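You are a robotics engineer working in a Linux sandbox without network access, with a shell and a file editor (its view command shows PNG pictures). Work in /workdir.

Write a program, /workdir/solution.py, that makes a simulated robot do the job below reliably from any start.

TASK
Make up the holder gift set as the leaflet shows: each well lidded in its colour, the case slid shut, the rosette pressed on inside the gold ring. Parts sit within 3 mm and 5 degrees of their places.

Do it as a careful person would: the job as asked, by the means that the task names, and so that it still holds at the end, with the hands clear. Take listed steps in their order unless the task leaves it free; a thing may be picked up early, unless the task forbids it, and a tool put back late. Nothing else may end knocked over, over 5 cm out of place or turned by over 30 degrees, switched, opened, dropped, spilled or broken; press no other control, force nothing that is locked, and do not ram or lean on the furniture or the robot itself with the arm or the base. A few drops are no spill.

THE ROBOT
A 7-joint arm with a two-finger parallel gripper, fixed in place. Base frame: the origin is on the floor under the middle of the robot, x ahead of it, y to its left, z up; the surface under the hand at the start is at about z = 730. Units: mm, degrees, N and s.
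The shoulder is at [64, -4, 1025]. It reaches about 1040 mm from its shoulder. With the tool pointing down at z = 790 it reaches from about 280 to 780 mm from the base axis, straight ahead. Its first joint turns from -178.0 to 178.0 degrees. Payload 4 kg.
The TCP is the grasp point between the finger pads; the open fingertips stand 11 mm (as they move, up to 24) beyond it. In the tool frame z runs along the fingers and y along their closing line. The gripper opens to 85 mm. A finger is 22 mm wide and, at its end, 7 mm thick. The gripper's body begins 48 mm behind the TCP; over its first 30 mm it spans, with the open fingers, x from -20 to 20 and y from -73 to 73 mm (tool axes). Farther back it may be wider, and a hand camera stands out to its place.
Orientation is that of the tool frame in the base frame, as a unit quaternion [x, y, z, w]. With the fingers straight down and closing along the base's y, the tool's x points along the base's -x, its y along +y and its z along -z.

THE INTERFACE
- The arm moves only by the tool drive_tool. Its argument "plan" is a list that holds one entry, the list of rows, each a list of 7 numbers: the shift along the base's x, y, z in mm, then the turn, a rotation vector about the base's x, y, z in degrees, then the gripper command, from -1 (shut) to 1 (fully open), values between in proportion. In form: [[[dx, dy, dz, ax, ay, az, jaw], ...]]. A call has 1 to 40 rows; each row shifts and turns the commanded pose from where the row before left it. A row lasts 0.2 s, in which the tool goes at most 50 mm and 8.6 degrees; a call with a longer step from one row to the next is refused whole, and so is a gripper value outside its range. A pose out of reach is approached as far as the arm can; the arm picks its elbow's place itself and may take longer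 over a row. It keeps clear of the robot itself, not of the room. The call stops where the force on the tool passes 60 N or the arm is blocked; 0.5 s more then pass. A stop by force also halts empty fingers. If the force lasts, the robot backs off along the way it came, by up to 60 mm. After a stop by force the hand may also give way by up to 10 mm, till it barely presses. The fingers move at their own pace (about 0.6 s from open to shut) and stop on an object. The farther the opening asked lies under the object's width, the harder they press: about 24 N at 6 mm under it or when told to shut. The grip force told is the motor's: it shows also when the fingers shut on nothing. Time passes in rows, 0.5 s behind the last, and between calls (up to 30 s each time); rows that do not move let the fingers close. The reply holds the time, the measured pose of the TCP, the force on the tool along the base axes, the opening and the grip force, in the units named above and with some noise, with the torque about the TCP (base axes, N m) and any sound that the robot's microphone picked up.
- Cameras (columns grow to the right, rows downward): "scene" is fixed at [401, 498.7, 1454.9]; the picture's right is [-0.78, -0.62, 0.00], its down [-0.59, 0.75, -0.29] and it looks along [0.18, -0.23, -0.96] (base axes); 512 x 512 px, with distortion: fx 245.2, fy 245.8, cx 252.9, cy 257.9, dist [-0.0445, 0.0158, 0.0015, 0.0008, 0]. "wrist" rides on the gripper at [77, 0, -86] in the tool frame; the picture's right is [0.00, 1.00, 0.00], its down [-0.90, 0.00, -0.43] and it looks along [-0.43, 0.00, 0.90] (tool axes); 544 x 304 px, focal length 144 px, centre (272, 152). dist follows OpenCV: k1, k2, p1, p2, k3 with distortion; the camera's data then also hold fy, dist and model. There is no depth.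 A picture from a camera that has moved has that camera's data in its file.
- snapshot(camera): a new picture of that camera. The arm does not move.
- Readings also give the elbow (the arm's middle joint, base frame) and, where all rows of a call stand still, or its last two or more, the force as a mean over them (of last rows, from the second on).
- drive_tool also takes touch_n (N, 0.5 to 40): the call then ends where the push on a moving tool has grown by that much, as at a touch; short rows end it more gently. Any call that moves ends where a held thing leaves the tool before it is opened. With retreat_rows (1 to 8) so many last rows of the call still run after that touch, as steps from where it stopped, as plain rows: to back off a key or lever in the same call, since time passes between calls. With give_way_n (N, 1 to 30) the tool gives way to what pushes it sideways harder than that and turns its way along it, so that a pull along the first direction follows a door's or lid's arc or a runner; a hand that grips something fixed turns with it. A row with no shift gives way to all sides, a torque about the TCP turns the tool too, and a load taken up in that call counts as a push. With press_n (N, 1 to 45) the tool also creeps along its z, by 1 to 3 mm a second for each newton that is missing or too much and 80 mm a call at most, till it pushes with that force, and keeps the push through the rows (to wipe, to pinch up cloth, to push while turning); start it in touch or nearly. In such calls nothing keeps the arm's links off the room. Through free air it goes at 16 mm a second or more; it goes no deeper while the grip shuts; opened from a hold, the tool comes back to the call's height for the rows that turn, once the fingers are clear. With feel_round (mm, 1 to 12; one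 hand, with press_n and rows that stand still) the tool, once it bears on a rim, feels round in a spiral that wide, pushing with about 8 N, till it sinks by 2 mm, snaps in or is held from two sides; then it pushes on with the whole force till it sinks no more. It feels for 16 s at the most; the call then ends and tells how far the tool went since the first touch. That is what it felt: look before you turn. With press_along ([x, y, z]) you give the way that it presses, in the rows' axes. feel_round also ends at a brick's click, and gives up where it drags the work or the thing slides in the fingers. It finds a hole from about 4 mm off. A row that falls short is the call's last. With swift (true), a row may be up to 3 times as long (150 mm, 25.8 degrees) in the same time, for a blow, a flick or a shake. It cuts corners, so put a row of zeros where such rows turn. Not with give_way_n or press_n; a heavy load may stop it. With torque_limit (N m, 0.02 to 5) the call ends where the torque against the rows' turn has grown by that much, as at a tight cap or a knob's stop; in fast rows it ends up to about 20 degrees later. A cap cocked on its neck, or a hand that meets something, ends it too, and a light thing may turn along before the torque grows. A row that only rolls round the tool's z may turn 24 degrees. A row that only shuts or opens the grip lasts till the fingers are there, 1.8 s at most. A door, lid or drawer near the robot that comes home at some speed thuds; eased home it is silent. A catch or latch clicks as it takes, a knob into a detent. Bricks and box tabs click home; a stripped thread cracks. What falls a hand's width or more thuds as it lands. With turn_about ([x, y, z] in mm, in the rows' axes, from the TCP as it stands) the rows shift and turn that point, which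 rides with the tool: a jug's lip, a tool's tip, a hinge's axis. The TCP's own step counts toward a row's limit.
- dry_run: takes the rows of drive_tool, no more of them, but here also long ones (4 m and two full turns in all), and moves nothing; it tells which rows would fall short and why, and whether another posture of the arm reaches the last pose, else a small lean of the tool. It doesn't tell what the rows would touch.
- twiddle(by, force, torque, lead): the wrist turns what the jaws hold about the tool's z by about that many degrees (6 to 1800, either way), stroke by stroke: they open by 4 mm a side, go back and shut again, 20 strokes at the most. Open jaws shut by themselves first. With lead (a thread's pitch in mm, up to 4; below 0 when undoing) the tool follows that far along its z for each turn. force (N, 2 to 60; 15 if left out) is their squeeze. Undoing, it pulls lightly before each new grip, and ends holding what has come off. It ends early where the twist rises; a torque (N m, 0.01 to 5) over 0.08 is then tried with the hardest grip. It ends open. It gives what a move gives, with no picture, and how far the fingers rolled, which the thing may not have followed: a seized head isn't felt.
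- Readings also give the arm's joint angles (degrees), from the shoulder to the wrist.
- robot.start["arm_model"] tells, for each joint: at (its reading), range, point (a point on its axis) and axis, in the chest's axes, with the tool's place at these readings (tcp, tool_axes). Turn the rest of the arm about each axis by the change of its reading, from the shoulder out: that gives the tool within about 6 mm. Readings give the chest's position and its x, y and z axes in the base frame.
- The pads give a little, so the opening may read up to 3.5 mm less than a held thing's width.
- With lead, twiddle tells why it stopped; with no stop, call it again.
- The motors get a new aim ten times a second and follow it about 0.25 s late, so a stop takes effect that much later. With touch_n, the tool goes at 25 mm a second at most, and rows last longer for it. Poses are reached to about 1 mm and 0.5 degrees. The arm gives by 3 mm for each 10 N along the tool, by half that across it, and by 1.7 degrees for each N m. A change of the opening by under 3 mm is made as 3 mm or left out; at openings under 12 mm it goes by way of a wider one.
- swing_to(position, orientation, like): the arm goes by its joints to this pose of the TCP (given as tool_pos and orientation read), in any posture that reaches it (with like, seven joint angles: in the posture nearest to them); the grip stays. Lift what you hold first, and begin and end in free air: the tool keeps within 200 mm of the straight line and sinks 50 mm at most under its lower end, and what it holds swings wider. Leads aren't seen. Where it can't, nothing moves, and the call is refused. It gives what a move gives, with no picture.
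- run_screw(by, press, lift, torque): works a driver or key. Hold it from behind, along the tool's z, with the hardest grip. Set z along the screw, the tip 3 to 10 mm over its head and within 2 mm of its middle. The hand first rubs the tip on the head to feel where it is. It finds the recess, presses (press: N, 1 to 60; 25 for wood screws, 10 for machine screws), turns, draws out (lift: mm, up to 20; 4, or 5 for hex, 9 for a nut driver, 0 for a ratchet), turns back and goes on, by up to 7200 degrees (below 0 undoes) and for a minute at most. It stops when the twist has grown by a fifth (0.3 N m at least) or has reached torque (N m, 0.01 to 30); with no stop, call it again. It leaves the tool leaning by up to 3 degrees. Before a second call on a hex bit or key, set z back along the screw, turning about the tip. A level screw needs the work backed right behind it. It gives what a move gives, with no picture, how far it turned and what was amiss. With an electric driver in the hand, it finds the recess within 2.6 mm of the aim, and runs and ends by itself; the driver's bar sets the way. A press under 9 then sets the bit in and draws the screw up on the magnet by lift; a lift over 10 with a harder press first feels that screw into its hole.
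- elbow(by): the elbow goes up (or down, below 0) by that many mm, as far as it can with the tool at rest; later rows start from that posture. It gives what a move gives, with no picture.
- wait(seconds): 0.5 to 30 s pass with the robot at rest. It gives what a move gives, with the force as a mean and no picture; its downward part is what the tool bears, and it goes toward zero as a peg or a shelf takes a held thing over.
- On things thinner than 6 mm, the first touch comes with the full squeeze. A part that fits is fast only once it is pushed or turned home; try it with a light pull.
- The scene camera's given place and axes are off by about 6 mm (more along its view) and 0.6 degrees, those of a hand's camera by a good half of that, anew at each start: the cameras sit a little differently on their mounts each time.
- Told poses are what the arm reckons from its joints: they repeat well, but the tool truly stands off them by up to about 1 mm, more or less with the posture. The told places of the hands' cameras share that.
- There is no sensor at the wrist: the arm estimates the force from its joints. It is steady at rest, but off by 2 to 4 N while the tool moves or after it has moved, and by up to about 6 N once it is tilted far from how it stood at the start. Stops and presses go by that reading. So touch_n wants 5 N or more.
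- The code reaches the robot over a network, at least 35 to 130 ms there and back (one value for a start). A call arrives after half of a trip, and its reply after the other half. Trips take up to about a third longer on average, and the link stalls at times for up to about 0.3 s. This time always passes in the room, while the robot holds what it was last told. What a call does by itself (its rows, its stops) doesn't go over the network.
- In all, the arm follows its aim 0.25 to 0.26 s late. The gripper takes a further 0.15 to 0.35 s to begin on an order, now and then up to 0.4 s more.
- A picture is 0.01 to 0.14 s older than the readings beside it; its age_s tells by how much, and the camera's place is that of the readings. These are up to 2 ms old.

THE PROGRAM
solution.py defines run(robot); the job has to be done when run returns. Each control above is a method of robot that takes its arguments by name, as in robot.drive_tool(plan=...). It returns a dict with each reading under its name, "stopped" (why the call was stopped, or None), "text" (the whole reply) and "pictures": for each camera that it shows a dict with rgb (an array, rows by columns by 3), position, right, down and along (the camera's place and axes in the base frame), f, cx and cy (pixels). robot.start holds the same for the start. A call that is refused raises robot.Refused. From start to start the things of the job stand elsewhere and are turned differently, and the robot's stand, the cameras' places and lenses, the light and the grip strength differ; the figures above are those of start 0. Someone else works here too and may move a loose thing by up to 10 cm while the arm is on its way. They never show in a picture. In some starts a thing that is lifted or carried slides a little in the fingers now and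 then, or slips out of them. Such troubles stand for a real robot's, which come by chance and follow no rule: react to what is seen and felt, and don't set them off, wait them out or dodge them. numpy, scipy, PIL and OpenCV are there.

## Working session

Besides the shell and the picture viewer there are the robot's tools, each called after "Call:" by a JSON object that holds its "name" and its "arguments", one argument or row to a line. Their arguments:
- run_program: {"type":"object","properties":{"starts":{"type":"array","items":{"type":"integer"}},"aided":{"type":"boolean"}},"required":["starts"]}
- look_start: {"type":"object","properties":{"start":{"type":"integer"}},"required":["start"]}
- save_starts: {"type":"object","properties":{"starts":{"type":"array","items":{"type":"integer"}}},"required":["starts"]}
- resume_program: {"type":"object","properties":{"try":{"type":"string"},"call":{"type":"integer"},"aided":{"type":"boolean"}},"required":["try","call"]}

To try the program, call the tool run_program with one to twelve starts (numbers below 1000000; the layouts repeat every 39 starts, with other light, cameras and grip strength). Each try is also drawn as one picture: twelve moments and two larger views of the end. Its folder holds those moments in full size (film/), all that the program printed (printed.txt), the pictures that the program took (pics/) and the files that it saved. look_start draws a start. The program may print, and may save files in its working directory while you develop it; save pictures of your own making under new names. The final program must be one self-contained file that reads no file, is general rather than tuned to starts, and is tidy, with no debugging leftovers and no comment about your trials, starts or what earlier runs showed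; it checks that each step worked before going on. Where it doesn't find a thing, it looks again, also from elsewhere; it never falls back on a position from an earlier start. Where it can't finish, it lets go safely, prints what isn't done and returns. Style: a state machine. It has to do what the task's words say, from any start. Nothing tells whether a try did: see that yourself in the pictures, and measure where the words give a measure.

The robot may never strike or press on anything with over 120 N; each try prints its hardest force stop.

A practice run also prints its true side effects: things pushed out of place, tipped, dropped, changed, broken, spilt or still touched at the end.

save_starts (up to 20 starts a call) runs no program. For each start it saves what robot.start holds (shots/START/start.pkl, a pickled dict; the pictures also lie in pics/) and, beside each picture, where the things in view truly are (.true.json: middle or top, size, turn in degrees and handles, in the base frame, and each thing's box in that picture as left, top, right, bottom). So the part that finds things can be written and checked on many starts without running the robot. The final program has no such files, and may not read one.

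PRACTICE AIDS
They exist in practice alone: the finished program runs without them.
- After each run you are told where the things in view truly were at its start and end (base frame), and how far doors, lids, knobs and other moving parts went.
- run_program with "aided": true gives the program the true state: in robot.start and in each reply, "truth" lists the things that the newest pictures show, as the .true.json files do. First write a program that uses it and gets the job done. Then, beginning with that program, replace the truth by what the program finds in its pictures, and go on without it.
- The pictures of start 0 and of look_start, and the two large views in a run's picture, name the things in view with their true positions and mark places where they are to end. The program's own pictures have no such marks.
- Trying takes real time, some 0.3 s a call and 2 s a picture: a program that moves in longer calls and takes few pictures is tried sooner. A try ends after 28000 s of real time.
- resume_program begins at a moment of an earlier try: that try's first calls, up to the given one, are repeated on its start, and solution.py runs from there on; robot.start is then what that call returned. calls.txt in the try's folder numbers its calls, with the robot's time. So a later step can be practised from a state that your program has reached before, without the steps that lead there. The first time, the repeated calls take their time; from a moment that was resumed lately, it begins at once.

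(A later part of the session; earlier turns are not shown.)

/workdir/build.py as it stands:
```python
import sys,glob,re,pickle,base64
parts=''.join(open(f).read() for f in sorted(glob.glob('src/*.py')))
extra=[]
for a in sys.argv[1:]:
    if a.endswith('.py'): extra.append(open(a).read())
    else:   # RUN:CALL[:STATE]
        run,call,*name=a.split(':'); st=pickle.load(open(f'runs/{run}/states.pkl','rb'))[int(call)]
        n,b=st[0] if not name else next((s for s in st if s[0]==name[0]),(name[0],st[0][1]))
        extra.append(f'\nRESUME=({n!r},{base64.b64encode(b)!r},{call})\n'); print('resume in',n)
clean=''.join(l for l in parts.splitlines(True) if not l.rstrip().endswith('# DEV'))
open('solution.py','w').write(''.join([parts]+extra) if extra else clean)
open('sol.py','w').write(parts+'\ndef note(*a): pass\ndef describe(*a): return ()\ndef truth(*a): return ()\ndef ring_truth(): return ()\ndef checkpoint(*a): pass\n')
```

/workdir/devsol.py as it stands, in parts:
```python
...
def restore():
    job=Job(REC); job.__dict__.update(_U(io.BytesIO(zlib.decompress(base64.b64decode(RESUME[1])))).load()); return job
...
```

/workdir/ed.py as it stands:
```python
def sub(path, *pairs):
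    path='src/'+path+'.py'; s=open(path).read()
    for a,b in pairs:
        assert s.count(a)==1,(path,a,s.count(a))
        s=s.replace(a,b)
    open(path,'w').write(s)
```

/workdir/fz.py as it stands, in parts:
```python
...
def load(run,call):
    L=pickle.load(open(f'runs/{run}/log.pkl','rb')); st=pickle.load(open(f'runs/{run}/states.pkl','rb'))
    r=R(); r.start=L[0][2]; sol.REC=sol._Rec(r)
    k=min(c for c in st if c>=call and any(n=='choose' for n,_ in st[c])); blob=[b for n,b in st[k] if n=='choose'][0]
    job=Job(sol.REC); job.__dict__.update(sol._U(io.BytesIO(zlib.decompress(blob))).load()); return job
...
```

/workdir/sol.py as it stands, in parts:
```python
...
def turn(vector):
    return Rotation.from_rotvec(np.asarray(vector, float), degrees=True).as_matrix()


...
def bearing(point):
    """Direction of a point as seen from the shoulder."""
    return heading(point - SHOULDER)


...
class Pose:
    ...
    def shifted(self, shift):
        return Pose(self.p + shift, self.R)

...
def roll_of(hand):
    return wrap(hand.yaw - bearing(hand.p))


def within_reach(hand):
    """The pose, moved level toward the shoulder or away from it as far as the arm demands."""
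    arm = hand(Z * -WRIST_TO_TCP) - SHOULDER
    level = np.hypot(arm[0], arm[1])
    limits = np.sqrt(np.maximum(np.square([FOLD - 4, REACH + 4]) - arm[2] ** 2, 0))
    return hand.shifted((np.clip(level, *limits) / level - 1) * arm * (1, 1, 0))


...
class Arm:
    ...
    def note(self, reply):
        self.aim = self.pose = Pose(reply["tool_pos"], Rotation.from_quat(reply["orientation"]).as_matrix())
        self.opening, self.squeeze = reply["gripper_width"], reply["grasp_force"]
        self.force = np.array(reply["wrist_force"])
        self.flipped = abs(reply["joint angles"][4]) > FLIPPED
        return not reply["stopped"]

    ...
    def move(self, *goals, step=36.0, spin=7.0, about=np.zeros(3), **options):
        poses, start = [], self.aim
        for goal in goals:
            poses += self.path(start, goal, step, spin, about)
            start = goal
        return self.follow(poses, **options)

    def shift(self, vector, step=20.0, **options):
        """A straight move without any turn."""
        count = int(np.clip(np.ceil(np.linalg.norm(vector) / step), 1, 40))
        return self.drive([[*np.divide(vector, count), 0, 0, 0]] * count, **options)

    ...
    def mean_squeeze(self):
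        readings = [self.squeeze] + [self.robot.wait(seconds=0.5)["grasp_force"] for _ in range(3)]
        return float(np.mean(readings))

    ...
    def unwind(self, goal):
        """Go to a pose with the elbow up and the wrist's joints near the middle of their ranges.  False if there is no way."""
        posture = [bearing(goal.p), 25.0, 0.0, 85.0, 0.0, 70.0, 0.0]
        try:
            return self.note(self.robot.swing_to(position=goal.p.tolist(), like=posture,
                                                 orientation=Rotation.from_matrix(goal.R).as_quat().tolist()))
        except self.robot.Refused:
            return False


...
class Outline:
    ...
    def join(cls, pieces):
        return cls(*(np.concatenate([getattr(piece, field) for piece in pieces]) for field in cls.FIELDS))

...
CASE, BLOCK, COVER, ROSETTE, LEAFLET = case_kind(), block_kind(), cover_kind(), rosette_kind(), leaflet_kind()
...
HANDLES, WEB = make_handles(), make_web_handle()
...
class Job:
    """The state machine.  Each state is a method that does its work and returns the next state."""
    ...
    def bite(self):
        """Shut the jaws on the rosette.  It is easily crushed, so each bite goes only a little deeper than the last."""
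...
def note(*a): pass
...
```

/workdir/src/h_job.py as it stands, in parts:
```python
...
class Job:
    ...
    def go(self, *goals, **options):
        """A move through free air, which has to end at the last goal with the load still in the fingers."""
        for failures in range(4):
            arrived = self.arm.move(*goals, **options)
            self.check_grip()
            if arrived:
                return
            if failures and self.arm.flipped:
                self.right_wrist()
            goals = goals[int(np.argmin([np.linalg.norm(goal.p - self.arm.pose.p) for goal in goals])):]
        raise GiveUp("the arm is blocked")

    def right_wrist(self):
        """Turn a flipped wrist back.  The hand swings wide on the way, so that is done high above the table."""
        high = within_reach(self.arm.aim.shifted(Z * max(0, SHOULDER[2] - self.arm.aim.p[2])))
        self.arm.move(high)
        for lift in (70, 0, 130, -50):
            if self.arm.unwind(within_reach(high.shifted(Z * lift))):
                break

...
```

Call:
{"name": "resume_program", "arguments": {
  "try": "105_start8067",
  "call": 265,
  "aided": true
}}

```text
start 8067: the program ran to its end; ended at 522 s after 24 calls; force stops 0; side effects: set rosette broken; picture: runs/110_start8067/film.png
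truly, at the start (base frame, mm): waxed holder block middle [274.0, 266.0, 746.0], turned -139.0 degrees; waxed holder block middle [321.0, 473.0, 746.0], turned 33.0 degrees; waxed holder block middle [408.0, 162.0, 746.0], turned 47.0 degrees; knobbed lid middle [422.0, 49.0, 743.0], turned 139.0 degrees; knobbed lid middle [618.0, 22.0, 743.0], turned -51.0 degrees; knobbed lid middle [527.0, -4.0, 743.0], turned -39.0 degrees; knobbed lid middle [503.0, 149.0, 743.0], turned 17.0 degrees; knobbed lid middle [395.0, 343.0, 743.0], turned -146.0 degrees; knobbed lid middle [526.0, 79.0, 743.0], turned 41.0 degrees; sliding fretwork lid middle [713.0, -131.0, 752.0], turned -31.0 degrees; stick-on rosette middle [512.0, 394.0, 740.0], turned -111.0 degrees; presentation case middle [596.0, 214.0, 766.0], turned -45.0 degrees
truly, at the end (base frame, mm): sliding fretwork lid middle [598.0, 212.0, 802.0], turned -45.0 degrees; stick-on rosette middle [412.0, 29.0, 740.0], turned -127.0 degrees; presentation case middle [596.0, 215.0, 766.0], turned -45.0 degrees
[405.7, 23.2, 753.8] [0.913, -0.376, 0.059, -0.144] 51.7 [-2.2, -0.9, 0.3] [([410.0, 27.0, 740.0], -128.0, 0, [44.0, 44.0, 21.0])]
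42.0 45.6 0.1 | 491.5 41.4 [0.0] [-2.2, -1.0, -0.3] [([411.0, 28.0, 740.0], -128.0, 0, [44.0, 44.0, 21.0])]
41.6 44.8 0.0 | 494.2 41.4 [0.0] [-2.1, -1.2, -0.2] [([411.0, 28.0, 740.0], -128.0, 0, [44.0, 44.0, 21.0])]
41.2 44.8 0.2 | 496.9 41.4 [0.1] [-2.2, -1.2, -0.5] [([411.0, 28.0, 740.0], -128.0, 0, [44.0, 44.0, 21.0])]
40.8 44.8 0.1 | 499.6 40.7 [0.1] [-2.1, -1.0, -0.5] [([412.0, 29.0, 740.0], -127.0, 0, [44.0, 44.0, 21.0])]
40.4 43.7 0.0 | 502.3 40.7 [0.1] [-2.2, -1.0, -0.2] [([412.0, 29.0, 740.0], -127.0, 0, [44.0, 44.0, 21.0])]
40.0 43.7 0.1 | 505.0 40.3 [0.4] [-2.0, -1.0, -0.1] [([412.0, 29.0, 740.0], -127.0, 0, [44.0, 44.0, 21.0])]
39.6 43.3 0.0 | 507.7 40.3 [0.2] [-2.1, -1.0, -0.4] [([412.0, 29.0, 740.0], -127.0, 0, [44.0, 44.0, 21.0])]
39.2 43.3 0.1 | 510.8 39.5 [0.1] [-2.5, -0.9, -0.8] [([412.0, 29.0, 740.0], -127.0, 3, [44.0, 44.0, 21.0])]
38.8 42.9 0.0 | 513.5 38.8 [0.1] [-2.6, -0.9, -0.8] [([412.0, 29.0, 740.0], -127.0, 3, [44.0, 44.0, 21.0])]
38.4 41.4 0.3 | 516.2 38.8 [0.1] [-2.6, -0.8, -0.8] [([412.0, 29.0, 740.0], -127.0, 3, [44.0, 44.0, 21.0])]
38.0 41.4 0.1 | 519.1 37.6 [0.0] [-2.4, -0.8, -0.9] [([412.0, 29.0, 740.0], -127.0, 3, [44.0, 44.0, 21.0])]
37.6 40.7 0.1 | 521.8 37.6 [0.0] [-2.5, -0.8, -1.0] [([412.0, 29.0, 740.0], -127.0, 3, [44.0, 44.0, 21.0])]
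```

```bash
cd /workdir && cat > bt.py <<'E'
import sys,glob,pickle,numpy as np,re
for d in sorted(glob.glob('runs/*')):
    if int(d[5:8])<int(sys.argv[1]): continue
    try: N=open(d+'/notes.txt').read().split('\n')
    except Exception: continue
    idx=[(int(re.match(r'\[(\d+)\]',l)[1]),l) for l in N if '  squeeze' in l or '== pinch' in l or '== release' in l]
    if not any('squeeze' in l for _,l in idx): continue
    L=pickle.load(open(d+'/log.pkl','rb'))
    off=max(0,int(re.match(r'\[(\d+)\]',N[0])[1]))
    seqs=[];cur=None
    for i,l in idx:
        if 'pinch' in l: cur=[];seqs.append(cur)
        elif 'release' in l: cur=None
        elif cur is not None: cur.append((i-off,float(l.split()[2])))
    for s in seqs:
        if not s: continue
        out=[]
        for i,a in s[-5:]:
            f=[L[i][2]['grasp_force']]; k=i+1
            while k<len(L) and L[k][0]=='wait' and len(f)<4: f.append(L[k][2]['grasp_force']); k+=1
            out.append(f"{a:.1f}>{L[i][2]['gripper_width']:.1f}:{np.mean(f):.1f}{'*' if len(f)>1 else ''}")
        t=[t for t in L[s[-1][0]][2].get('truth') or [] if 'rosette' in t['name']]
        print(d[5:].replace('_start','/'),(round((t[0]['yaw']+45+22.5)%45-22.5),t[0]['tilt']) if t else '',' '.join(out))
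E
python3 bt.py 56 | cut -c1-130
```

```text
056/11 (1, 0) 42.0>42.4:0.2 41.6>41.2:0.1 41.2>41.2:0.0 40.8>41.2:0.2 40.4>40.5:0.8*
056/14 (15, 0) 42.0>42.5:1.1*
056/14 (17, 0) 40.0>40.0:0.1 39.6>40.0:0.0 39.2>39.1:0.2 38.8>39.1:0.0 38.4>38.8:1.1*
056/14 (22, 0) 39.2>39.1:0.1 38.8>39.1:0.1 38.4>38.4:0.1 38.0>38.4:0.0 37.6>37.5:1.3*
056/15 (-3, 0) 41.6>41.5:0.1 41.2>41.5:0.0 40.8>40.8:0.4 40.4>40.8:0.1 40.0>40.3:1.2*
056/16 (-4, 0) 42.0>42.0:0.0 41.6>42.0:0.1 41.2>41.2:0.8*
056/16 (-4, 0) 42.0>42.0:0.2 41.6>42.0:0.2 41.2>41.2:0.8* 40.8>41.2:0.3 40.4>40.5:1.0*
056/18 (5, 0) 41.6>41.6:0.0 41.2>41.6:0.1 40.8>40.8:0.5* 40.4>40.8:0.1 40.0>40.3:1.1*
056/35 (-4, 0) 41.6>42.0:0.1 41.2>40.8:0.0 40.8>40.8:0.0 40.4>40.8:0.0 40.0>40.4:0.9*
061/0 (-2, 0) 42.0>42.0:0.1 41.6>42.0:0.1 41.2>41.2:0.0 40.8>41.2:0.0 40.4>40.3:0.8*
061/5 (11, 0) 40.4>40.0:0.0 40.0>40.0:0.0 39.6>40.0:0.0 39.2>40.0:0.8* 38.8>39.6:1.6*
061/6 (7, 0) 41.2>41.1:0.1 40.8>41.1:0.0 40.4>40.5:0.4* 40.0>40.5:0.1 39.6>40.0:1.2*
061/8 (-2, 0) 41.2>41.2:0.1 40.8>41.2:0.1 40.4>40.9:0.4 40.0>40.9:0.4* 39.6>40.3:1.8*
063/1 (-4, 0) 42.0>41.9:0.2 41.6>41.2:0.0 41.2>41.2:0.0 40.8>41.2:0.0 40.4>40.3:0.9*
063/10 (2, 0) 41.2>41.5:0.1 40.8>40.8:0.3 40.4>40.8:0.2 40.0>40.4:0.3 39.6>40.4:1.5*
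063/12 (2, 0) 42.0>42.0:0.0 41.6>42.0:0.0 41.2>41.2:0.2 40.8>41.2:0.1 40.4>40.5:1.0*
063/13 (1, 0) 41.6>41.5:0.1 41.2>41.5:0.0 40.8>40.8:0.2 40.4>40.8:0.0 40.0>40.5:0.9*
063/17 (0, 0) 41.6>41.6:0.0 41.2>41.6:0.1 40.8>40.8:0.2 40.4>40.8:0.6* 40.0>40.5:1.0*
063/2 (-1, 0) 42.0>41.9:0.0 41.6>41.9:0.0 41.2>41.2:0.0 40.8>41.2:0.0 40.4>40.3:1.1*
063/3 (-1, 0) 41.2>41.3:0.0 40.8>41.3:0.0 40.4>40.8:0.8* 40.0>40.8:0.4* 39.6>40.5:1.8*
063/4 (-1, 0) 41.2>41.1:0.0 40.8>41.1:0.0 40.4>40.8:0.7* 40.0>40.8:0.3 39.6>40.5:1.2*
063/7 (-10, 0) 41.2>41.2:0.2 40.8>41.2:0.2 40.4>40.5:0.7* 40.0>40.5:0.3* 39.6>40.0:1.2*
063/9 (-2, 0) 41.6>41.6:0.0 41.2>41.6:0.1 40.8>40.6:0.6* 40.4>40.6:0.6* 40.0>40.3:0.8*
064/19 (-7, 0) 41.2>41.7:0.0 40.8>40.3:0.1 40.4>40.3:0.1 40.0>40.3:0.2 39.6>40.3:0.9*
064/20 (0, 0) 41.6>41.6:0.0 41.2>41.6:0.1 40.8>40.8:0.7* 40.4>40.8:0.0 40.0>40.4:1.3*
064/21 (4, 0) 41.6>41.6:0.0 41.2>41.6:0.0 40.8>40.7:0.4 40.4>40.7:0.1 40.0>40.5:0.9*
064/22 (2, 0) 41.6>41.5:0.1 41.2>41.5:0.0 40.8>40.9:0.5* 40.4>40.9:0.0 40.0>40.3:1.5*
064/23 (-2, 0) 42.0>42.0:0.1 41.6>42.0:0.1 41.2>40.7:0.1 40.8>40.7:0.1 40.4>40.5:0.9*
064/24 (0, 0) 41.2>41.2:0.0 40.8>41.2:0.0 40.4>40.8:0.6* 40.0>40.8:0.2 39.6>40.4:1.6*
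064/25 (-1, 0) 41.6>41.6:0.1 41.2>41.6:0.0 40.8>40.6:0.0 40.4>40.6:0.0 40.0>40.3:0.9*
064/26 (10, 0) 40.8>41.2:0.1 40.4>40.5:0.5* 40.0>40.5:0.4* 39.6>40.5:0.0 39.2>40.1:1.2*
064/27 (-1, 0) 41.2>41.3:0.1 40.8>41.3:0.0 40.4>40.8:0.2 40.0>40.8:0.4 39.6>40.3:1.5*
064/28 (9, 0) 41.2>41.6:0.0 40.8>40.5:0.2 40.4>40.5:0.1 40.0>40.5:0.0 39.6>40.0:1.1*
080/29 (0, 0) 42.0>41.9:0.1 41.6>41.9:0.2 41.2>40.9:0.1 40.8>40.9:0.1 40.4>40.3:1.1*
080/30 (1, 0) 42.0>42.2:0.0 41.6>41.2:0.0 41.2>41.2:0.0 40.8>41.2:0.2 40.4>40.9:1.0*
080/31 (-1, 0) 41.6>41.7:0.2 41.2>41.7:0.0 40.8>40.9:0.8* 40.4>40.9:0.2 40.0>40.3:1.1*
080/32 (-4, 0) 41.2>41.2:0.0 40.8>41.2:0.0 40.4>40.9:0.1 40.0>40.9:0.4* 39.6>40.3:1.4*
080/33 (6, 0) 41.2>41.8:0.1 40.8>40.7:0.0 40.4>40.7:0.1 40.0>40.7:0.1 39.6>40.3:1.2*
080/34 (0, 0) 41.6>41.5:0.0 41.2>41.5:0.0 40.8>40.8:0.7* 40.4>40.8:0.4* 40.0>40.5:1.3*
080/36 (0, 0) 41.6>41.4:0.0 41.2>41.4:0.0 40.8>40.7:0.5* 40.4>40.7:0.5* 40.0>40.3:1.5*
080/37 (-1, 0) 41.2>41.1:0.0 40.8>40.7:0.1 40.4>40.5:0.8* 40.0>40.7:0.6* 39.6>40.5:1.5*
080/38 (-4, 0) 41.6>41.1:0.1 41.2>41.1:0.3 40.8>41.1:0.1 40.4>40.7:0.6* 40.0>40.5:1.2*
085/3004 (1, 0) 41.6>41.6:0.0 41.2>41.6:0.1 40.8>40.8:0.4 40.4>40.8:0.2 40.0>40.4:1.5*
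085/3010 (-9, 0) 40.8>40.7:0.0 40.4>40.7:0.0 40.0>40.0:0.8* 39.6>40.3:0.6* 39.2>40.0:1.4*
085/3011 (0, 0) 41.2>41.1:0.2 40.8>41.1:0.0 40.4>40.7:0.4 40.0>40.7:0.2 39.6>40.3:1.1*
091/4032 (-6, 0) 41.2>41.6:0.0 40.8>40.7:0.0 40.4>40.7:0.1 40.0>40.7:0.0 39.6>40.5:0.9*
091/4033 (-3, 0) 41.6>41.6:0.0 41.2>41.6:0.0 40.8>40.7:0.2* 40.4>40.7:0.1 40.0>40.5:1.0*
091/4034 (-2, 0) 42.0>41.6:0.3* 41.6>41.6:0.1 41.2>41.6:0.0 40.8>40.8:0.3 40.4>40.4:1.3*
091/4035 (1, 0) 42.0>42.1:0.0 41.6>42.1:0.1 41.2>41.3:0.0 40.8>41.3:0.2 40.4>40.6:1.1*
091/4036 (-2, 0) 41.6>41.6:0.2 41.2>41.6:0.1 40.8>40.8:0.2 40.4>40.8:0.0 40.0>40.5:0.9*
091/4037 (-4, 0) 42.0>41.9:0.0 41.6>41.9:0.1 41.2>41.2:0.1 40.8>41.2:0.1 40.4>40.3:1.1*
091/4038 (3, 0) 41.2>41.0:0.0 40.8>41.0:0.0 40.4>40.3:0.6* 40.0>40.7:0.3* 39.6>40.3:1.4*
091/4039 (-2, 0) 41.2>41.2:0.0 40.8>41.2:0.1 40.4>40.7:0.4 40.0>40.7:0.1 39.6>40.5:1.5*
091/4040 (1, 0) 41.6>42.0:0.0 41.2>42.0:0.1 40.8>40.9:0.1 40.4>40.9:0.0 40.0>40.5:0.8*
091/4041 (0, 0) 40.8>41.2:0.0 40.4>40.8:0.8* 40.0>40.8:0.2 39.6>40.4:0.4 39.2>40.4:1.9*
091/4042 (6, 0) 41.2>41.6:0.2 40.8>40.8:0.1 40.4>41.2:0.8* 40.0>40.8:0.6* 39.6>40.4:1.1*
091/4043 (2, 0) 42.0>42.4:0.1 41.6>41.2:0.1 41.2>41.2:0.1 40.8>41.2:0.0 40.4>40.8:1.2*
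092/4043 (3, 0) 41.2>41.2:0.1 40.8>41.2:0.0 40.4>40.8:0.4 40.0>40.8:0.3 39.6>40.4:1.4*
095/4043 (6, 0) 41.2>41.2:0.2 40.8>41.2:0.1 40.4>40.4:0.4 40.0>40.8:0.0 39.6>40.4:1.4*
098/6016 (-1, 0) 41.6>42.0:0.0 41.2>40.8:0.0 40.8>40.8:0.1 40.4>40.8:0.1 40.0>40.5:0.9*
098/6017 (0, 0) 41.6>41.6:0.0 41.2>41.6:0.1 40.8>40.8:0.2 40.4>40.8:0.5* 40.0>40.3:1.0*
103/7026 (7, 0) 41.2>41.2:0.1 40.8>41.2:0.0 40.4>40.3:0.2 40.0>40.3:0.1 39.6>40.0:1.2*
103/7031 (3, 0) 41.2>41.3:0.1 40.8>41.3:0.2 40.4>40.2:0.4* 40.0>40.9:0.0 39.6>40.2:1.5*
103/7041 (1, 0) 41.6>41.8:0.0 41.2>41.8:0.0 40.8>40.7:0.2 40.4>40.7:0.1 40.0>40.3:1.3*
103/7051 (3, 0) 41.2>41.1:0.1 40.8>41.1:0.1 40.4>40.5:0.7* 40.0>40.7:0.4* 39.6>40.5:1.6*
103/7053 (-3, 0) 41.6>42.0:0.2 41.2>40.8:0.0 40.8>40.8:0.1 40.4>40.8:0.1 40.0>40.5:1.4*
103/7055 (-2, 0) 42.0>42.1:0.1 41.6>42.1:0.1 41.2>41.0:0.1 40.8>41.0:0.1 40.4>40.3:0.8*
106/8060 (1, 0) 41.6>41.7:0.1 41.2>41.7:0.1 40.8>41.0:0.4 40.4>41.0:0.2 40.0>40.6:1.3*
106/8067 (11, 0) 41.2>41.4:0.1 40.8>40.3:0.2 40.4>40.3:0.1 40.0>40.3:0.0 39.6>39.9:0.9*
```

```bash
cd /workdir && cat > solution.py <<'E'
import numpy as np
def run(robot):
    def grip(w,n=4): return robot.drive_tool(plan=[[[0,0,0,0,0,0,2*w/85-1]]*n])
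    out=[]
    for a in np.arange(42.5,37.4,-0.125):
        o1=grip(a+3.5); o=grip(a); out.append(f"{a:.2f}:{o1['gripper_width']}/{o['gripper_width']}")
    print(' '.join(out)); out=[]
    for up in (3.0,3.3,3.6,3.9,4.2,5,6,8):
        for a in (40.0,39.6,39.2):
            o1=grip(a+up); o=grip(a); out.append(f"{a:.1f}+{up}:{o1['gripper_width']}/{o['gripper_width']}")
    print(' '.join(out)); out=[]
    for top in np.arange(44,41.4,-0.2):
        grip(50); o1=grip(top); o=grip(top-2.2); out.append(f"{top:.1f}-2.2:{o1['gripper_width']}/{o['gripper_width']}")
    print(' '.join(out))
    print([robot.wait(seconds=0.5)['gripper_width'] for _ in range(8)])
E
```

```text
(no output)
```

Call:
{"name": "resume_program", "arguments": {
  "try": "105_start8067",
  "call": 264
}}

```text
start 8067: the program ran to its end; ended at 746 s after 180 calls; force stops 0; side effects: none; picture: runs/111_start8067/film.png
truly, at the start (base frame, mm): waxed holder block middle [274.0, 266.0, 746.0], turned -139.0 degrees; waxed holder block middle [321.0, 473.0, 746.0], turned 33.0 degrees; waxed holder block middle [408.0, 162.0, 746.0], turned 47.0 degrees; knobbed lid middle [422.0, 49.0, 743.0], turned 139.0 degrees; knobbed lid middle [618.0, 22.0, 743.0], turned -51.0 degrees; knobbed lid middle [527.0, -4.0, 743.0], turned -39.0 degrees; knobbed lid middle [503.0, 149.0, 743.0], turned 17.0 degrees; knobbed lid middle [395.0, 343.0, 743.0], turned -146.0 degrees; knobbed lid middle [526.0, 79.0, 743.0], turned 41.0 degrees; sliding fretwork lid middle [713.0, -131.0, 752.0], turned -31.0 degrees; stick-on rosette middle [512.0, 394.0, 740.0], turned -111.0 degrees; presentation case middle [596.0, 214.0, 766.0], turned -45.0 degrees
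truly, at the end (base frame, mm): sliding fretwork lid middle [598.0, 212.0, 802.0], turned -45.0 degrees; stick-on rosette middle [410.0, 27.0, 740.0], turned -128.0 degrees; presentation case middle [596.0, 215.0, 766.0], turned -45.0 degrees
42.50:45.6/42.9 42.38:45.6/42.9 42.25:45.6/42.9 42.12:45.6/42.9 42.00:45.6/41.4 41.88:45.6/41.4 41.75:45.6/41.4 41.62:45.6/41.4 41.50:44.8/41.4 41.38:44.8/41.4 41.25:44.8/41.4 41.12:44.8/41.4 41.00:44.8/40.7 40.88:44.8/40.7 40.75:44.8/40.7 40.62:44.8/40.7 40.50:43.7/40.7 40.38:43.7/40.7 40.25:43.7/40.7 40.12:43.7/40.7 40.00:43.7/39.5 39.88:43.7/39.5 39.75:43.7/39.5 39.62:43.7/39.5 39.50:42.9/39.5 39.38:42.9/39.5 39.25:42.9/39.5 39.12:42.9/38.8 39.00:42.9/38.8 38.88:42.9/38.8 38.75:42.9/38.8 38.62:42.9/38.8 38.50:41.4/38.8 38.38:41.4/38.8 38.25:41.4/38.8 38.12:41.4/38.8 38.00:41.4/37.6 37.88:41.4/37.6 37.75:41.4/37.6 37.62:41.4/37.6 37.50:40.7/37.6
40.0+3.0:42.9/39.5 39.6+3.0:42.9/39.5 39.2+3.0:42.9/39.5 40.0+3.3:43.7/39.5 39.6+3.3:42.9/39.5 39.2+3.3:42.9/39.5 40.0+3.6:43.7/39.5 39.6+3.6:43.7/39.5 39.2+3.6:42.9/39.5 40.0+3.9:43.7/39.5 39.6+3.9:43.7/39.5 39.2+3.9:43.7/39.5 40.0+4.2:44.8/39.5 39.6+4.2:43.7/39.5 39.2+4.2:43.7/39.5 40.0+5:44.8/39.5 39.6+5:44.8/39.5 39.2+5:44.8/39.5 40.0+6:45.6/39.5 39.6+6:45.6/39.5 39.2+6:45.6/39.5 40.0+8:48.6/39.5 39.6+8:47.5/39.5 39.2+8:47.5/39.5
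44.0-2.2:43.7/43.7 43.8-2.2:43.7/40.7 43.6-2.2:43.7/40.7 43.4-2.2:43.7/40.3 43.2-2.2:43.7/40.3 43.0-2.2:43.7/40.3 42.8-2.2:42.6/42.6 42.6-2.2:42.6/39.5 42.4-2.2:42.6/39.5 42.2-2.2:42.6/39.5 42.0-2.2:42.6/39.5 41.8-2.2:41.4/41.4 41.6-2.2:41.4/38.4 41.4-2.2:41.4/38.4
[38.4, 38.4, 38.4, 38.4, 38.4, 38.4, 38.4, 38.4]
```

```bash
cd /workdir
cat > solution.py <<'E'
import numpy as np
def run(robot):
    def tr(o): return [(t['centre'],t['yaw'],t['tilt']) for t in o.get('truth') or [] if 'rosette' in t['name']][0]
    def grip(w): return robot.drive_tool(plan=[[[0,0,0,0,0,0,2*w/85-1]]*4])
    for a in [42,41.6,41.2,40.8,40.4]+[40.0]*6+[39.6]*4+[39.4]*2+[39.2]*2:
        o1=grip(a+3.2); o=grip(a); f=[o['grasp_force']]
        if a<40.9: f+=[robot.wait(seconds=0.5)['grasp_force'] for _ in range(5)]
        print(round(a,1),o1['gripper_width'],'|',o['gripper_width'],f,round(np.mean(f),2),o['wrist_force'],tr(o))
E
```

```text
(no output)
```

Call:
{"name": "resume_program", "arguments": {
  "try": "105_start8067",
  "call": 265,
  "aided": true
}}

```text
start 8067: the program ran to its end; ended at 625 s after 118 calls; force stops 0; side effects: set rosette broken; picture: runs/112_start8067/film.png
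truly, at the start (base frame, mm): waxed holder block middle [274.0, 266.0, 746.0], turned -139.0 degrees; waxed holder block middle [321.0, 473.0, 746.0], turned 33.0 degrees; waxed holder block middle [408.0, 162.0, 746.0], turned 47.0 degrees; knobbed lid middle [422.0, 49.0, 743.0], turned 139.0 degrees; knobbed lid middle [618.0, 22.0, 743.0], turned -51.0 degrees; knobbed lid middle [527.0, -4.0, 743.0], turned -39.0 degrees; knobbed lid middle [503.0, 149.0, 743.0], turned 17.0 degrees; knobbed lid middle [395.0, 343.0, 743.0], turned -146.0 degrees; knobbed lid middle [526.0, 79.0, 743.0], turned 41.0 degrees; sliding fretwork lid middle [713.0, -131.0, 752.0], turned -31.0 degrees; stick-on rosette middle [512.0, 394.0, 740.0], turned -111.0 degrees; presentation case middle [596.0, 214.0, 766.0], turned -45.0 degrees
truly, at the end (base frame, mm): sliding fretwork lid middle [598.0, 212.0, 802.0], turned -45.0 degrees; stick-on rosette middle [412.0, 29.0, 740.0], turned -126.0 degrees; presentation case middle [596.0, 215.0, 766.0], turned -45.0 degrees
42 45.6 | 41.4 [0.0] 0.0 [-2.2, -1.0, -0.3] ([411.0, 28.0, 740.0], -128.0, 0)
41.6 44.8 | 41.4 [0.0] 0.0 [-2.1, -1.2, -0.2] ([411.0, 28.0, 740.0], -128.0, 0)
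41.2 44.8 | 41.4 [0.1] 0.1 [-2.2, -1.2, -0.5] ([411.0, 28.0, 740.0], -128.0, 0)
40.8 44.8 | 40.7 [0.1, 0.0, 0.1, 0.1, 0.1, 0.0] 0.07 [-2.1, -1.0, -0.5] ([412.0, 29.0, 740.0], -127.0, 0)
40.4 43.7 | 40.7 [0.1, 0.0, 0.2, 0.0, 0.1, 0.1] 0.08 [-1.9, -1.1, -0.4] ([412.0, 29.0, 740.0], -127.0, 0)
40.0 43.7 | 40.3 [1.7, 0.8, 0.2, 1.2, 0.5, 1.1] 0.92 [-2.2, -1.1, -0.2] ([412.0, 29.0, 740.0], -127.0, 0)
40.0 43.3 | 40.3 [0.2, 0.0, 0.1, 0.6, 0.3, 0.3] 0.25 [-2.0, -1.0, -0.4] ([412.0, 29.0, 740.0], -127.0, 0)
40.0 43.3 | 40.3 [0.3, 0.0, 0.7, 0.4, 0.2, 0.1] 0.28 [-2.1, -1.1, -0.5] ([412.0, 29.0, 740.0], -127.0, 0)
40.0 43.7 | 40.3 [0.1, 0.1, 0.0, 0.0, 0.1, 0.0] 0.05 [-2.3, -1.2, -0.5] ([412.0, 29.0, 740.0], -127.0, 0)
40.0 43.7 | 40.3 [0.2, 0.0, 0.1, 0.1, 0.1, 0.0] 0.08 [-2.1, -1.3, -0.5] ([412.0, 29.0, 740.0], -127.0, 0)
40.0 43.7 | 40.3 [0.0, 0.1, 0.1, 0.0, 0.1, 0.1] 0.07 [-2.2, -1.2, -0.5] ([412.0, 29.0, 740.0], -127.0, 0)
39.6 43.7 | 39.9 [0.7, 1.1, 1.0, 1.1, 1.3, 1.0] 1.03 [-2.3, -1.3, -0.3] ([412.0, 29.0, 740.0], -127.0, 0)
39.6 42.9 | 40.3 [0.8, 0.1, 1.1, 0.7, 0.2, 1.0] 0.65 [-2.4, -1.2, -0.5] ([412.0, 29.0, 740.0], -127.0, 0)
39.6 43.3 | 40.3 [0.3, 0.2, 0.4, 0.5, 0.4, 0.8] 0.43 [-2.3, -1.1, -0.5] ([412.0, 29.0, 740.0], -127.0, 0)
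39.6 43.3 | 39.9 [1.3, 1.0, 0.5, 0.9, 0.5, 1.4] 0.93 [-2.4, -1.2, -0.4] ([412.0, 29.0, 740.0], -127.0, 0)
39.4 42.9 | 40.3 [0.8, 0.6, 0.9, 0.4, 1.1, 0.6] 0.73 [-2.8, -1.5, -0.9] ([412.0, 29.0, 740.0], -127.0, 0)
39.4 43.3 | 39.9 [1.7, 1.8, 1.2, 1.6, 1.3, 1.4] 1.5 [-2.9, -1.4, -0.9] ([412.0, 29.0, 740.0], -127.0, 0)
39.2 42.9 | 39.9 [1.7, 1.9, 1.7, 2.2, 1.6, 1.9] 1.83 [-3.4, -1.2, -1.2] ([412.0, 29.0, 740.0], -127.0, 0)
39.2 42.9 | 39.5 [0.1, 0.1, 0.1, 0.0, 0.0, 0.1] 0.07 [-4.0, -0.3, -0.9] ([412.0, 29.0, 740.0], -126.0, 3)
```

```bash
cd /workdir && cat > bt2.py <<'E'
import sys,glob,pickle,numpy as np,re
rows=[]
for d in sorted(glob.glob('runs/*')):
    if int(d[5:8])<int(sys.argv[1]): continue
    try: N=open(d+'/notes.txt').read().split('\n')
    except Exception: continue
    st=[(int(re.match(r'\[(\d+)\]',l)[1]),l.split()[-1]) for l in N if '== ' in l]
    if not any(s=='stick' for _,s in st): continue
    L=pickle.load(open(d+'/log.pkl','rb')); off=max(0,int(re.match(r'\[(\d+)\]',N[0])[1]))
    for (i,s),(j,s2) in zip(st,st[1:]):
        if s=='stick':
            i-=off;j-=off
            k=i
            while L[k][0]=='wait': k-=1
            f0=np.mean([L[m][2]['grasp_force'] for m in range(k,i+1)])
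            f=[L[m][2]['grasp_force'] for m in range(i+1,j+1) if 'grasp_force' in L[m][2] and L[m][0]!='snapshot']
            rows.append((round(f0,2),round(np.mean(f),2),len(f),s2,d[5:].replace('_start','/')))
rows.sort()
print(' | '.join(f"{a}>{b}{'' if s=='release' else ' '+s+' '+n}" for a,b,c,s,n in rows))
E
python3 bt2.py 56; sed -n '/def recover/,/^    def /p' src/h_job.py
```

```text
0.82>0.02 recover 056/16 | 0.82>0.46 check_top 056/11 | 0.82>0.64 check_top 063/9 | 0.85>0.53 | 0.85>0.58 check_top 061/0 | 0.85>0.96 | 0.85>1.06 | 0.88>0.87 check_top 064/25 | 0.88>0.94 | 0.9>0.84 check_top 064/21 | 0.9>0.87 check_top 064/23 | 0.9>0.97 check_top 063/13 | 0.92>0.54 check_top 056/35 | 0.92>0.81 check_top 064/19 | 0.92>1.04 | 0.95>0.61 check_top 063/1 | 0.95>1.04 | 0.95>1.18 | 0.97>1.08 | 0.98>0.57 check_top 063/12 | 0.98>0.84 | 1.0>0.52 check_top 056/16 | 1.03>0.67 check_top 063/17 | 1.05>0.02 recover 056/14 | 1.05>1.18 | 1.08>0.05 recover 056/14 | 1.08>0.63 check_top 063/2 | 1.1>0.81 check_top 056/18 | 1.1>0.84 | 1.1>0.85 | 1.12>0.99 check_top 064/28 | 1.12>1.36 | 1.15>0.8 | 1.15>1.28 | 1.18>0.62 | 1.18>1.28 | 1.2>0.74 check_top 063/4 | 1.2>1.05 | 1.22>0.87 check_top 063/7 | 1.23>1.04 check_top 056/15 | 1.25>0.83 check_top 061/6 | 1.25>1.1 check_top 064/26 | 1.25>1.44 | 1.27>1.01 check_top 056/14 | 1.32>1.34 | 1.32>1.39 check_top 064/20 | 1.33>0.92 | 1.33>1.12 | 1.35>1.44 | 1.38>1.26 | 1.38>1.74 | 1.42>1.38 | 1.42>1.46 | 1.45>1.24 | 1.45>1.36 | 1.45>1.52 | 1.48>1.37 check_top 064/27 | 1.48>1.46 | 1.5>1.21 check_top 063/10 | 1.5>1.7 | 1.52>0.98 check_top 064/22 | 1.52>1.56 | 1.55>1.15 | 1.55>1.66 | 1.58>1.44 check_top 064/24 | 1.62>1.53 check_top 061/5 | 1.82>1.13 check_top 063/3 | 1.83>1.2 check_top 061/8 | 1.9>1.74
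    def recover(self):
        """The part has slipped out: see where it has come to lie."""
        lost = self.arm.pose @ self.hold.inverse()
        note("  LOST at", self.bench.frame.inverse()(lost.p))  # DEV
        self.let_go()
        self.arm.set_jaws(FULL_OPENING)
        view = self.look_at(lost.p, 260)
        note("  lies", *truth(Thing(self.step.kind, lost)))  # DEV
        self.bench.update(view, lost.p, 200, self.wanted())
        if self.step.kind in SKINS:
            self.mishaps.append(lost.p)
            return self.inspect if gap(lost.p, self.place_of(self.step).p) < 25 else self.examine
        return self.check_top if self.bench.bulk[0].distance(table_at(lost.p).p[None])[0] < 130 else self.choose

    # ---- states: taking a part

    def sight_target(self, view):
```

```bash
cd /workdir && cp -r src src_v7 && python3 - <<'E'
from ed import sub
sub('h_job',
("np.arange(width + 5, width - 3, -0.4)","np.arange(width + 5, width - 3, -0.15)"),
("if arm.squeeze > 0.4 and arm.mean_squeeze() > 0.8:","if arm.squeeze > 0.3 and arm.mean_squeeze() > 0.75:"),
("arm.squeeze < 0.5 and arm.mean_squeeze() < 0.25)","arm.squeeze < 0.5 and arm.mean_squeeze(6) < 0.2)"),
)
sub('c_arm',
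("""    def mean_squeeze(self):
        readings = [self.squeeze] + [self.robot.wait(seconds=0.5)["grasp_force"] for _ in range(3)]
""","""    def mean_squeeze(self, count=4):
        readings = [self.squeeze] + [self.robot.wait(seconds=0.5)["grasp_force"] for _ in range(count - 1)]
"""))
E
cat > exp44.py <<'E'

def main(r):
    job=Job(r); arm=job.arm; job.handle=HANDLES[ROSETTE]; hand=arm.pose
    def tr():
        t=[t for t in r.log[-1][2]['truth'] if 'rosette' in t['name']][0]
        return t['centre'],t['tilt'],t['yaw']
    for k in range(5):
        n=len(r.log); ok=job.bite()
        print(k,ok,round((arm.jaw+1)*42.5,2),arm.opening,[o['grasp_force'] for _,_,o in r.log[-4:]],len(r.log)-n,arm.force,tr())
        if k==4:
            arm.move(hand.shifted(Z*14),step=8); print('  up',arm.opening,arm.mean_squeeze(8),tr())
            arm.move(hand,step=3)
        arm.grip(46)
E
python3 build.py dev.py exp44.py; grep -n "right_wrist\|\.flipped\|unwind" src/*.py | cut -c1-170; sed -n '/^def roll_of/,/^$/p;/^def within_reach/,/^$/p' src/*.py
```

```text
src/c_arm.py:16:        self.flipped = abs(reply["joint angles"][4]) > FLIPPED
src/c_arm.py:100:    def unwind(self, goal):
src/h_job.py:100:            if failures and self.arm.flipped:
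src/h_job.py:101:                self.right_wrist()
src/h_job.py:105:    def right_wrist(self):
src/h_job.py:110:            if self.arm.unwind(within_reach(high.shifted(Z * lift))):
src/h_job.py:124:        if self.arm.flipped and not self.laden:
src/h_job.py:125:            self.right_wrist()
src/h_job.py:247:            if not arm.unwind(lookout):
def roll_of(hand):
    return wrap(hand.yaw - bearing(hand.p))

def within_reach(hand):
    """The pose, moved level toward the shoulder or away from it as far as the arm demands."""
    arm = hand(Z * -WRIST_TO_TCP) - SHOULDER
    level = np.hypot(arm[0], arm[1])
    limits = np.sqrt(np.maximum(np.square([FOLD - 4, REACH + 4]) - arm[2] ** 2, 0))
    return hand.shifted((np.clip(level, *limits) / level - 1) * arm * (1, 1, 0))
```

Call:
{"name": "resume_program", "arguments": {
  "try": "105_start8067",
  "call": 265,
  "aided": true
}}

```text
start 8067: the program ran to its end; ended at 766 s after 212 calls; force stops 0; side effects: none; picture: runs/113_start8067/film.png
truly, at the start (base frame, mm): waxed holder block middle [274.0, 266.0, 746.0], turned -139.0 degrees; waxed holder block middle [321.0, 473.0, 746.0], turned 33.0 degrees; waxed holder block middle [408.0, 162.0, 746.0], turned 47.0 degrees; knobbed lid middle [422.0, 49.0, 743.0], turned 139.0 degrees; knobbed lid middle [618.0, 22.0, 743.0], turned -51.0 degrees; knobbed lid middle [527.0, -4.0, 743.0], turned -39.0 degrees; knobbed lid middle [503.0, 149.0, 743.0], turned 17.0 degrees; knobbed lid middle [395.0, 343.0, 743.0], turned -146.0 degrees; knobbed lid middle [526.0, 79.0, 743.0], turned 41.0 degrees; sliding fretwork lid middle [713.0, -131.0, 752.0], turned -31.0 degrees; stick-on rosette middle [512.0, 394.0, 740.0], turned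 -111.0 degrees; presentation case middle [596.0, 214.0, 766.0], turned -45.0 degrees
truly, at the end (base frame, mm): sliding fretwork lid middle [598.0, 212.0, 802.0], turned -45.0 degrees; stick-on rosette middle [412.0, 29.0, 740.0], turned -127.0 degrees; presentation case middle [596.0, 215.0, 766.0], turned -45.0 degrees
0 True 39.6 39.9 [0.7, 1.4, 1.1, 0.5] 40 [-2.2 -1.2 -0.3] ([412.0, 29.0, 740.0], 0, -127.0)
1 True 39.75 39.9 [1.5, 1.2, 0.4, 0.5] 38 [-2.4 -1.  -0.4] ([412.0, 29.0, 740.0], 0, -127.0)
2 True 39.75 39.9 [1.1, 0.7, 1.2, 1.2] 41 [-2.  -0.7 -0.6] ([412.0, 29.0, 740.0], 0, -127.0)
3 True 39.75 39.9 [1.3, 1.2, 0.6, 0.9] 41 [-2.2 -0.6 -0.5] ([412.0, 29.0, 740.0], 0, -127.0)
4 True 39.75 39.9 [1.0, 1.0, 1.4, 0.8] 38 [-1.8 -0.8 -0.7] ([412.0, 29.0, 740.0], 0, -127.0)
  up 39.9 1.0875 ([412.0, 29.0, 754.0], 0, -127.0)
```

```bash
cd /workdir && python3 - <<'E'
from ed import sub
sub('c_arm',
("""        self.flipped = abs(reply["joint angles"][4]) > FLIPPED
""","""        self.joints = reply["joint angles"]
        self.flipped = abs(self.joints[4]) > FLIPPED
        self.cramped = "would meet the robot's body" in reply["text"]
"""),
('''        """Go to a pose with the elbow up and the wrist's joints near the middle of their ranges.  False if there is no way."""
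        posture = [bearing(goal.p), 25.0, 0.0, 85.0, 0.0, 70.0, 0.0]
''','''        """Go to a pose with the elbow up and tipped to a side (-1 to 1), and the wrist unflipped.  False if there is no way."""
        posture = [bearing(goal.p) + 15 * side, 25.0, 30.0 * side, 85.0, 0.0, 70.0, roll_of(goal)]
'''),
("def unwind(self, goal):","def unwind(self, goal, side=0):"))
sub('h_job',
("for failures in range(4):","for failures in range(6):"),
("""            if failures and self.arm.flipped:
                self.right_wrist()
""","""            if failures and (self.arm.flipped or self.arm.cramped):
                self.right_arm()
"""),
('''    def right_wrist(self):
        """Turn a flipped wrist back.  The hand swings wide on the way, so that is done high above the table."""
        high = within_reach(self.arm.aim.shifted(Z * max(0, SHOULDER[2] - self.arm.aim.p[2])))
        self.arm.move(high)
        for lift in (70, 0, 130, -50):
            if self.arm.unwind(within_reach(high.shifted(Z * lift))):
''','''    def right_arm(self):
        """Turn a flipped wrist back, or a cramped elbow to the other side.  The hand swings wide, so that is done high up."""
        arm = self.arm
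        side = -float(np.sign(arm.joints[2])) if arm.cramped else 0
        for _ in range(5):
            high = within_reach(arm.aim.shifted(Z * max(0, SHOULDER[2] - arm.aim.p[2])))
            if arm.move(high) or not arm.cramped:
                break
            arm.shift(turn(Z * bearing(high.p)) @ X * 30, 10, touch_n=6)
        for lift in (70, 0, 130, -50):
            if arm.unwind(within_reach(high.shifted(Z * lift)), side):
'''),
("""not self.laden:
            self.right_wrist()""","""not self.laden:
            self.right_arm()"""))
E
sed -n '/def find_case/,/def calibrate/p' src/h_job.py; grep -n "== " runs/106_start8060/notes.txt | tail -12
cat > exp45.py <<'E'

def main(r):
    job=restore(); job.arm.note(r.start); job.find_case=getattr(job,RESUME[0]); job.run()
E
```

```text
    def find_case(self):
        arm = self.arm
        self.rise(max(0, 1040 - arm.pose.p[2]))
        middle = float(np.clip(bearing(np.array(self.robot.start["tool_pos"])), 25, 45))
        for sweep in self.sweeps:
            lookout = Pose(SHOULDER + turn(Z * (middle + sweep)) @ (470, 0, 0), hand_axes(middle + sweep, 15))
            if not arm.unwind(lookout):
                arm.move(lookout)
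            view = self.look()
            case = find_case(view)
            if case:
                self.eye.grey = view.grey
                self.bench = Bench(case)
                return self.calibrate
        raise GiveUp("the case is not to be seen")

    def calibrate(self):
191:[227] == choose
192:[227] == herd
198:[236] == choose
199:[236] == herd
203:[238] == pinch
210:[256] == stick
213:[262] == release
216:[266] == check_top
221:[268] == press
225:[275] == check_top
230:[277] == choose
231:[277] == finish
```

```bash
cd /workdir && python3 build.py dev.py exp45.py 106_start8060:236:herd
```

```text
resume in herd
```

Call:
{"name": "resume_program", "arguments": {
  "try": "105_start8060",
  "call": 243,
  "aided": true
}}

```text
start 8060: the program ran to its end; ended at 551 s after 69 calls; force stops 0; side effects: none; picture: runs/114_start8060/film.png
truly, at the start (base frame, mm): waxed holder block middle [460.0, 591.0, 746.0], turned 90.0 degrees; waxed holder block middle [298.0, 287.0, 746.0], turned 48.0 degrees; waxed holder block middle [397.0, 235.0, 746.0], turned 116.0 degrees; knobbed lid middle [355.0, 171.0, 743.0], turned 42.0 degrees; knobbed lid middle [553.0, 126.0, 743.0], turned -37.0 degrees; knobbed lid middle [481.0, 102.0, 743.0], turned -73.0 degrees; knobbed lid middle [258.0, 408.0, 743.0], turned 24.0 degrees; knobbed lid middle [716.0, 180.0, 743.0], turned 64.0 degrees; knobbed lid middle [524.0, 216.0, 743.0], turned -45.0 degrees; sliding fretwork lid middle [648.0, -3.0, 752.0], turned -45.0 degrees; stick-on rosette middle [406.0, 425.0, 740.0], turned -26.0 degrees; presentation case middle [561.0, 320.0, 766.0], turned -45.0 degrees; wooden collar middle [136.0, 519.0, 754.0], turned -49.0 degrees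; narrow ribbon reel middle [95.0, 560.0, 763.0], turned 130.0 degrees
truly, at the end (base frame, mm): waxed holder block middle [610.0, 271.0, 752.0], turned 45.0 degrees; waxed holder block middle [510.0, 369.0, 752.0], turned 45.0 degrees; knobbed lid middle [526.0, 384.0, 774.0], turned 56.0 degrees; knobbed lid middle [495.0, 353.0, 775.0], turned 10.0 degrees; knobbed lid middle [625.0, 286.0, 775.0], turned 80.0 degrees; knobbed lid middle [594.0, 255.0, 775.0], turned -59.0 degrees; sliding fretwork lid middle [563.0, 318.0, 802.0], turned -45.0 degrees; stick-on rosette middle [560.0, 320.0, 806.0], turned 140.0 degrees; presentation case middle [560.0, 320.0, 766.0], turned -45.0 degrees; leaflet middle [766.0, 423.0, 863.0], turned -40.0 degrees
```

```bash
cd /workdir && python3 - <<'E'
import pickle
L=pickle.load(open('runs/114_start8060/log.pkl','rb'))
for i,(n,k,o) in enumerate(L[:24]):
    if n!='snapshot': print(i,n,o['tool_pos'],o['joint angles'],'BODY' if "robot's body" in o['text'] else '')
E
grep -v squeeze runs/114_start8060/notes.txt | cut -c1-130 | tail -22
```

```text
0 start [156.9, 372.1, 832.4] [111.8, 36.6, 53.2, 117.1, -40.9, 46.7, 11.0] 
1 drive_tool [169.0, 358.5, 831.9] [109.8, 35.5, 52.9, 118.9, -40.5, 45.5, 13.8] 
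3 drive_tool [167.0, 358.5, 830.6] [111.8, 36.4, 53.7, 118.5, -39.3, 45.4, 18.7] BODY
4 drive_tool [167.1, 358.4, 830.6] [111.8, 36.4, 53.7, 118.5, -39.3, 45.4, 18.7] BODY
5 drive_tool [167.1, 358.4, 830.6] [111.8, 36.4, 53.7, 118.5, -39.3, 45.4, 18.7] BODY
6 drive_tool [175.2, 386.6, 830.6] [109.9, 38.9, 52.6, 113.0, -39.0, 48.4, 16.9] 
7 drive_tool [174.6, 386.3, 1025.9] [95.8, 15.1, 27.5, 94.1, -5.4, 72.7, -14.5] 
8 swing_to [175.3, 386.6, 1094.3] [56.2, 14.6, -24.4, 82.1, 7.6, 85.4, -27.6] 
9 drive_tool [134.6, 348.0, 787.7] [82.4, 30.5, -7.7, 137.0, 92.8, 16.1, -44.6] 
10 drive_tool [136.2, 349.1, 781.9] [81.7, 31.8, -8.2, 136.9, 96.8, 16.6, -48.5] 
11 drive_tool [142.4, 354.5, 753.6] [76.7, 38.2, -13.3, 136.5, 111.5, 21.3, -61.5] 
12 drive_tool [142.9, 355.0, 753.6] [76.7, 38.2, -13.2, 136.4, 111.4, 21.1, -61.2] 
13 drive_tool [142.9, 355.0, 753.6] [76.7, 38.2, -13.2, 136.4, 111.4, 21.1, -61.2] 
14 drive_tool [142.9, 355.0, 753.5] [76.7, 38.2, -13.2, 136.4, 111.4, 21.1, -61.2] 
15 drive_tool [142.9, 355.0, 753.5] [76.7, 38.2, -13.2, 136.4, 111.4, 21.1, -61.2] 
16 drive_tool [142.9, 355.0, 753.5] [76.7, 38.2, -13.2, 136.4, 111.4, 21.1, -61.2] 
17 drive_tool [142.9, 355.0, 753.6] [76.7, 38.2, -13.2, 136.4, 111.4, 21.1, -61.2] 
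18 drive_tool [142.9, 355.0, 753.6] [76.7, 38.2, -13.2, 136.4, 111.4, 21.1, -61.2] 
19 drive_tool [142.9, 355.0, 753.6] [76.7, 38.2, -13.2, 136.4, 111.4, 21.1, -61.2] 
20 drive_tool [142.9, 355.0, 753.6] [76.7, 38.2, -13.2, 136.4, 111.4, 21.1, -61.2] 
21 drive_tool [142.9, 355.0, 753.6] [76.7, 38.2, -13.2, 136.4, 111.4, 21.1, -61.2] 
22 drive_tool [142.9, 355.0, 753.5] [76.7, 38.2, -13.2, 136.4, 111.4, 21.1, -61.2] 
23 drive_tool [142.9, 355.0, 753.6] [76.7, 38.2, -13.2, 136.4, 111.4, 21.1, -61.2] 
[283] == stick
[287]   over 0.93 [-0.2  0.2 -0. ] [ 0.  -0.2 -0. ] ERR [-0.6  0.   0.1] yaw -3.9 tilt 11
[289]   touch [-0.2 -0.8  0.2] [ 0.4 -0.8  2.9]
[289] == release
[293]   density 0.66
[293]   clings? [-1. -1.  0.] TRUE [ 1.1 -0.7]
[293] == check_top
[295]   case 0.81 [-1.1 -1.4  0.1] [0. 0. 0.]
[295]   result 0.76 [-0.5  0.9  0.4] [ 0.1  0.1 -0.1] ERR [-0.2 -1.   0.1] yaw 0.3 tilt 0
[295]   density 0.76
[295]   ring [ 1. -1.  0.] False ERR [-0.2 -1.4  1.1] yaw -4.7 tilt 0 TRUE [ 1.1 -0.7]
[295] == press
[298]   pressed [ 0.6 -0.2 -1.8] [-3.2 -2.7 17.8]
[302]   density 0.60
[302]   clings? [ 0.5 -1.5  0. ] TRUE [ 1.1 -0.7]
[302] == check_top
[304]   case 0.96 [-1.2 -1.6  0.1] [0. 0. 0.]
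[304]   result 0.76 [-0.5  1.1  0.4] [ 0.   0.  -0.1] ERR [-0.3 -1.1  0.1] yaw 0.3 tilt 0
[304]   density 0.76
[304]   ring [ 1.  -1.5  0. ] True ERR [-0.3 -1.9  1.1] yaw -4.7 tilt 0 TRUE [ 1.1 -0.7]
[304] == choose
[304] == finish
```

```bash
cd /workdir && python3 - <<'E'
from ed import sub
sub('h_job',("for failures in range(6):","for failures in range(5):"))
E
python3 build.py && cp solution.py final_v4.py && python3 -c "import ast;ast.parse(open('solution.py').read());print('ok', 9009%39)" && grep -c -E "DEV|note\(\"|truth" solution.py
```

```text
ok 0
0
```

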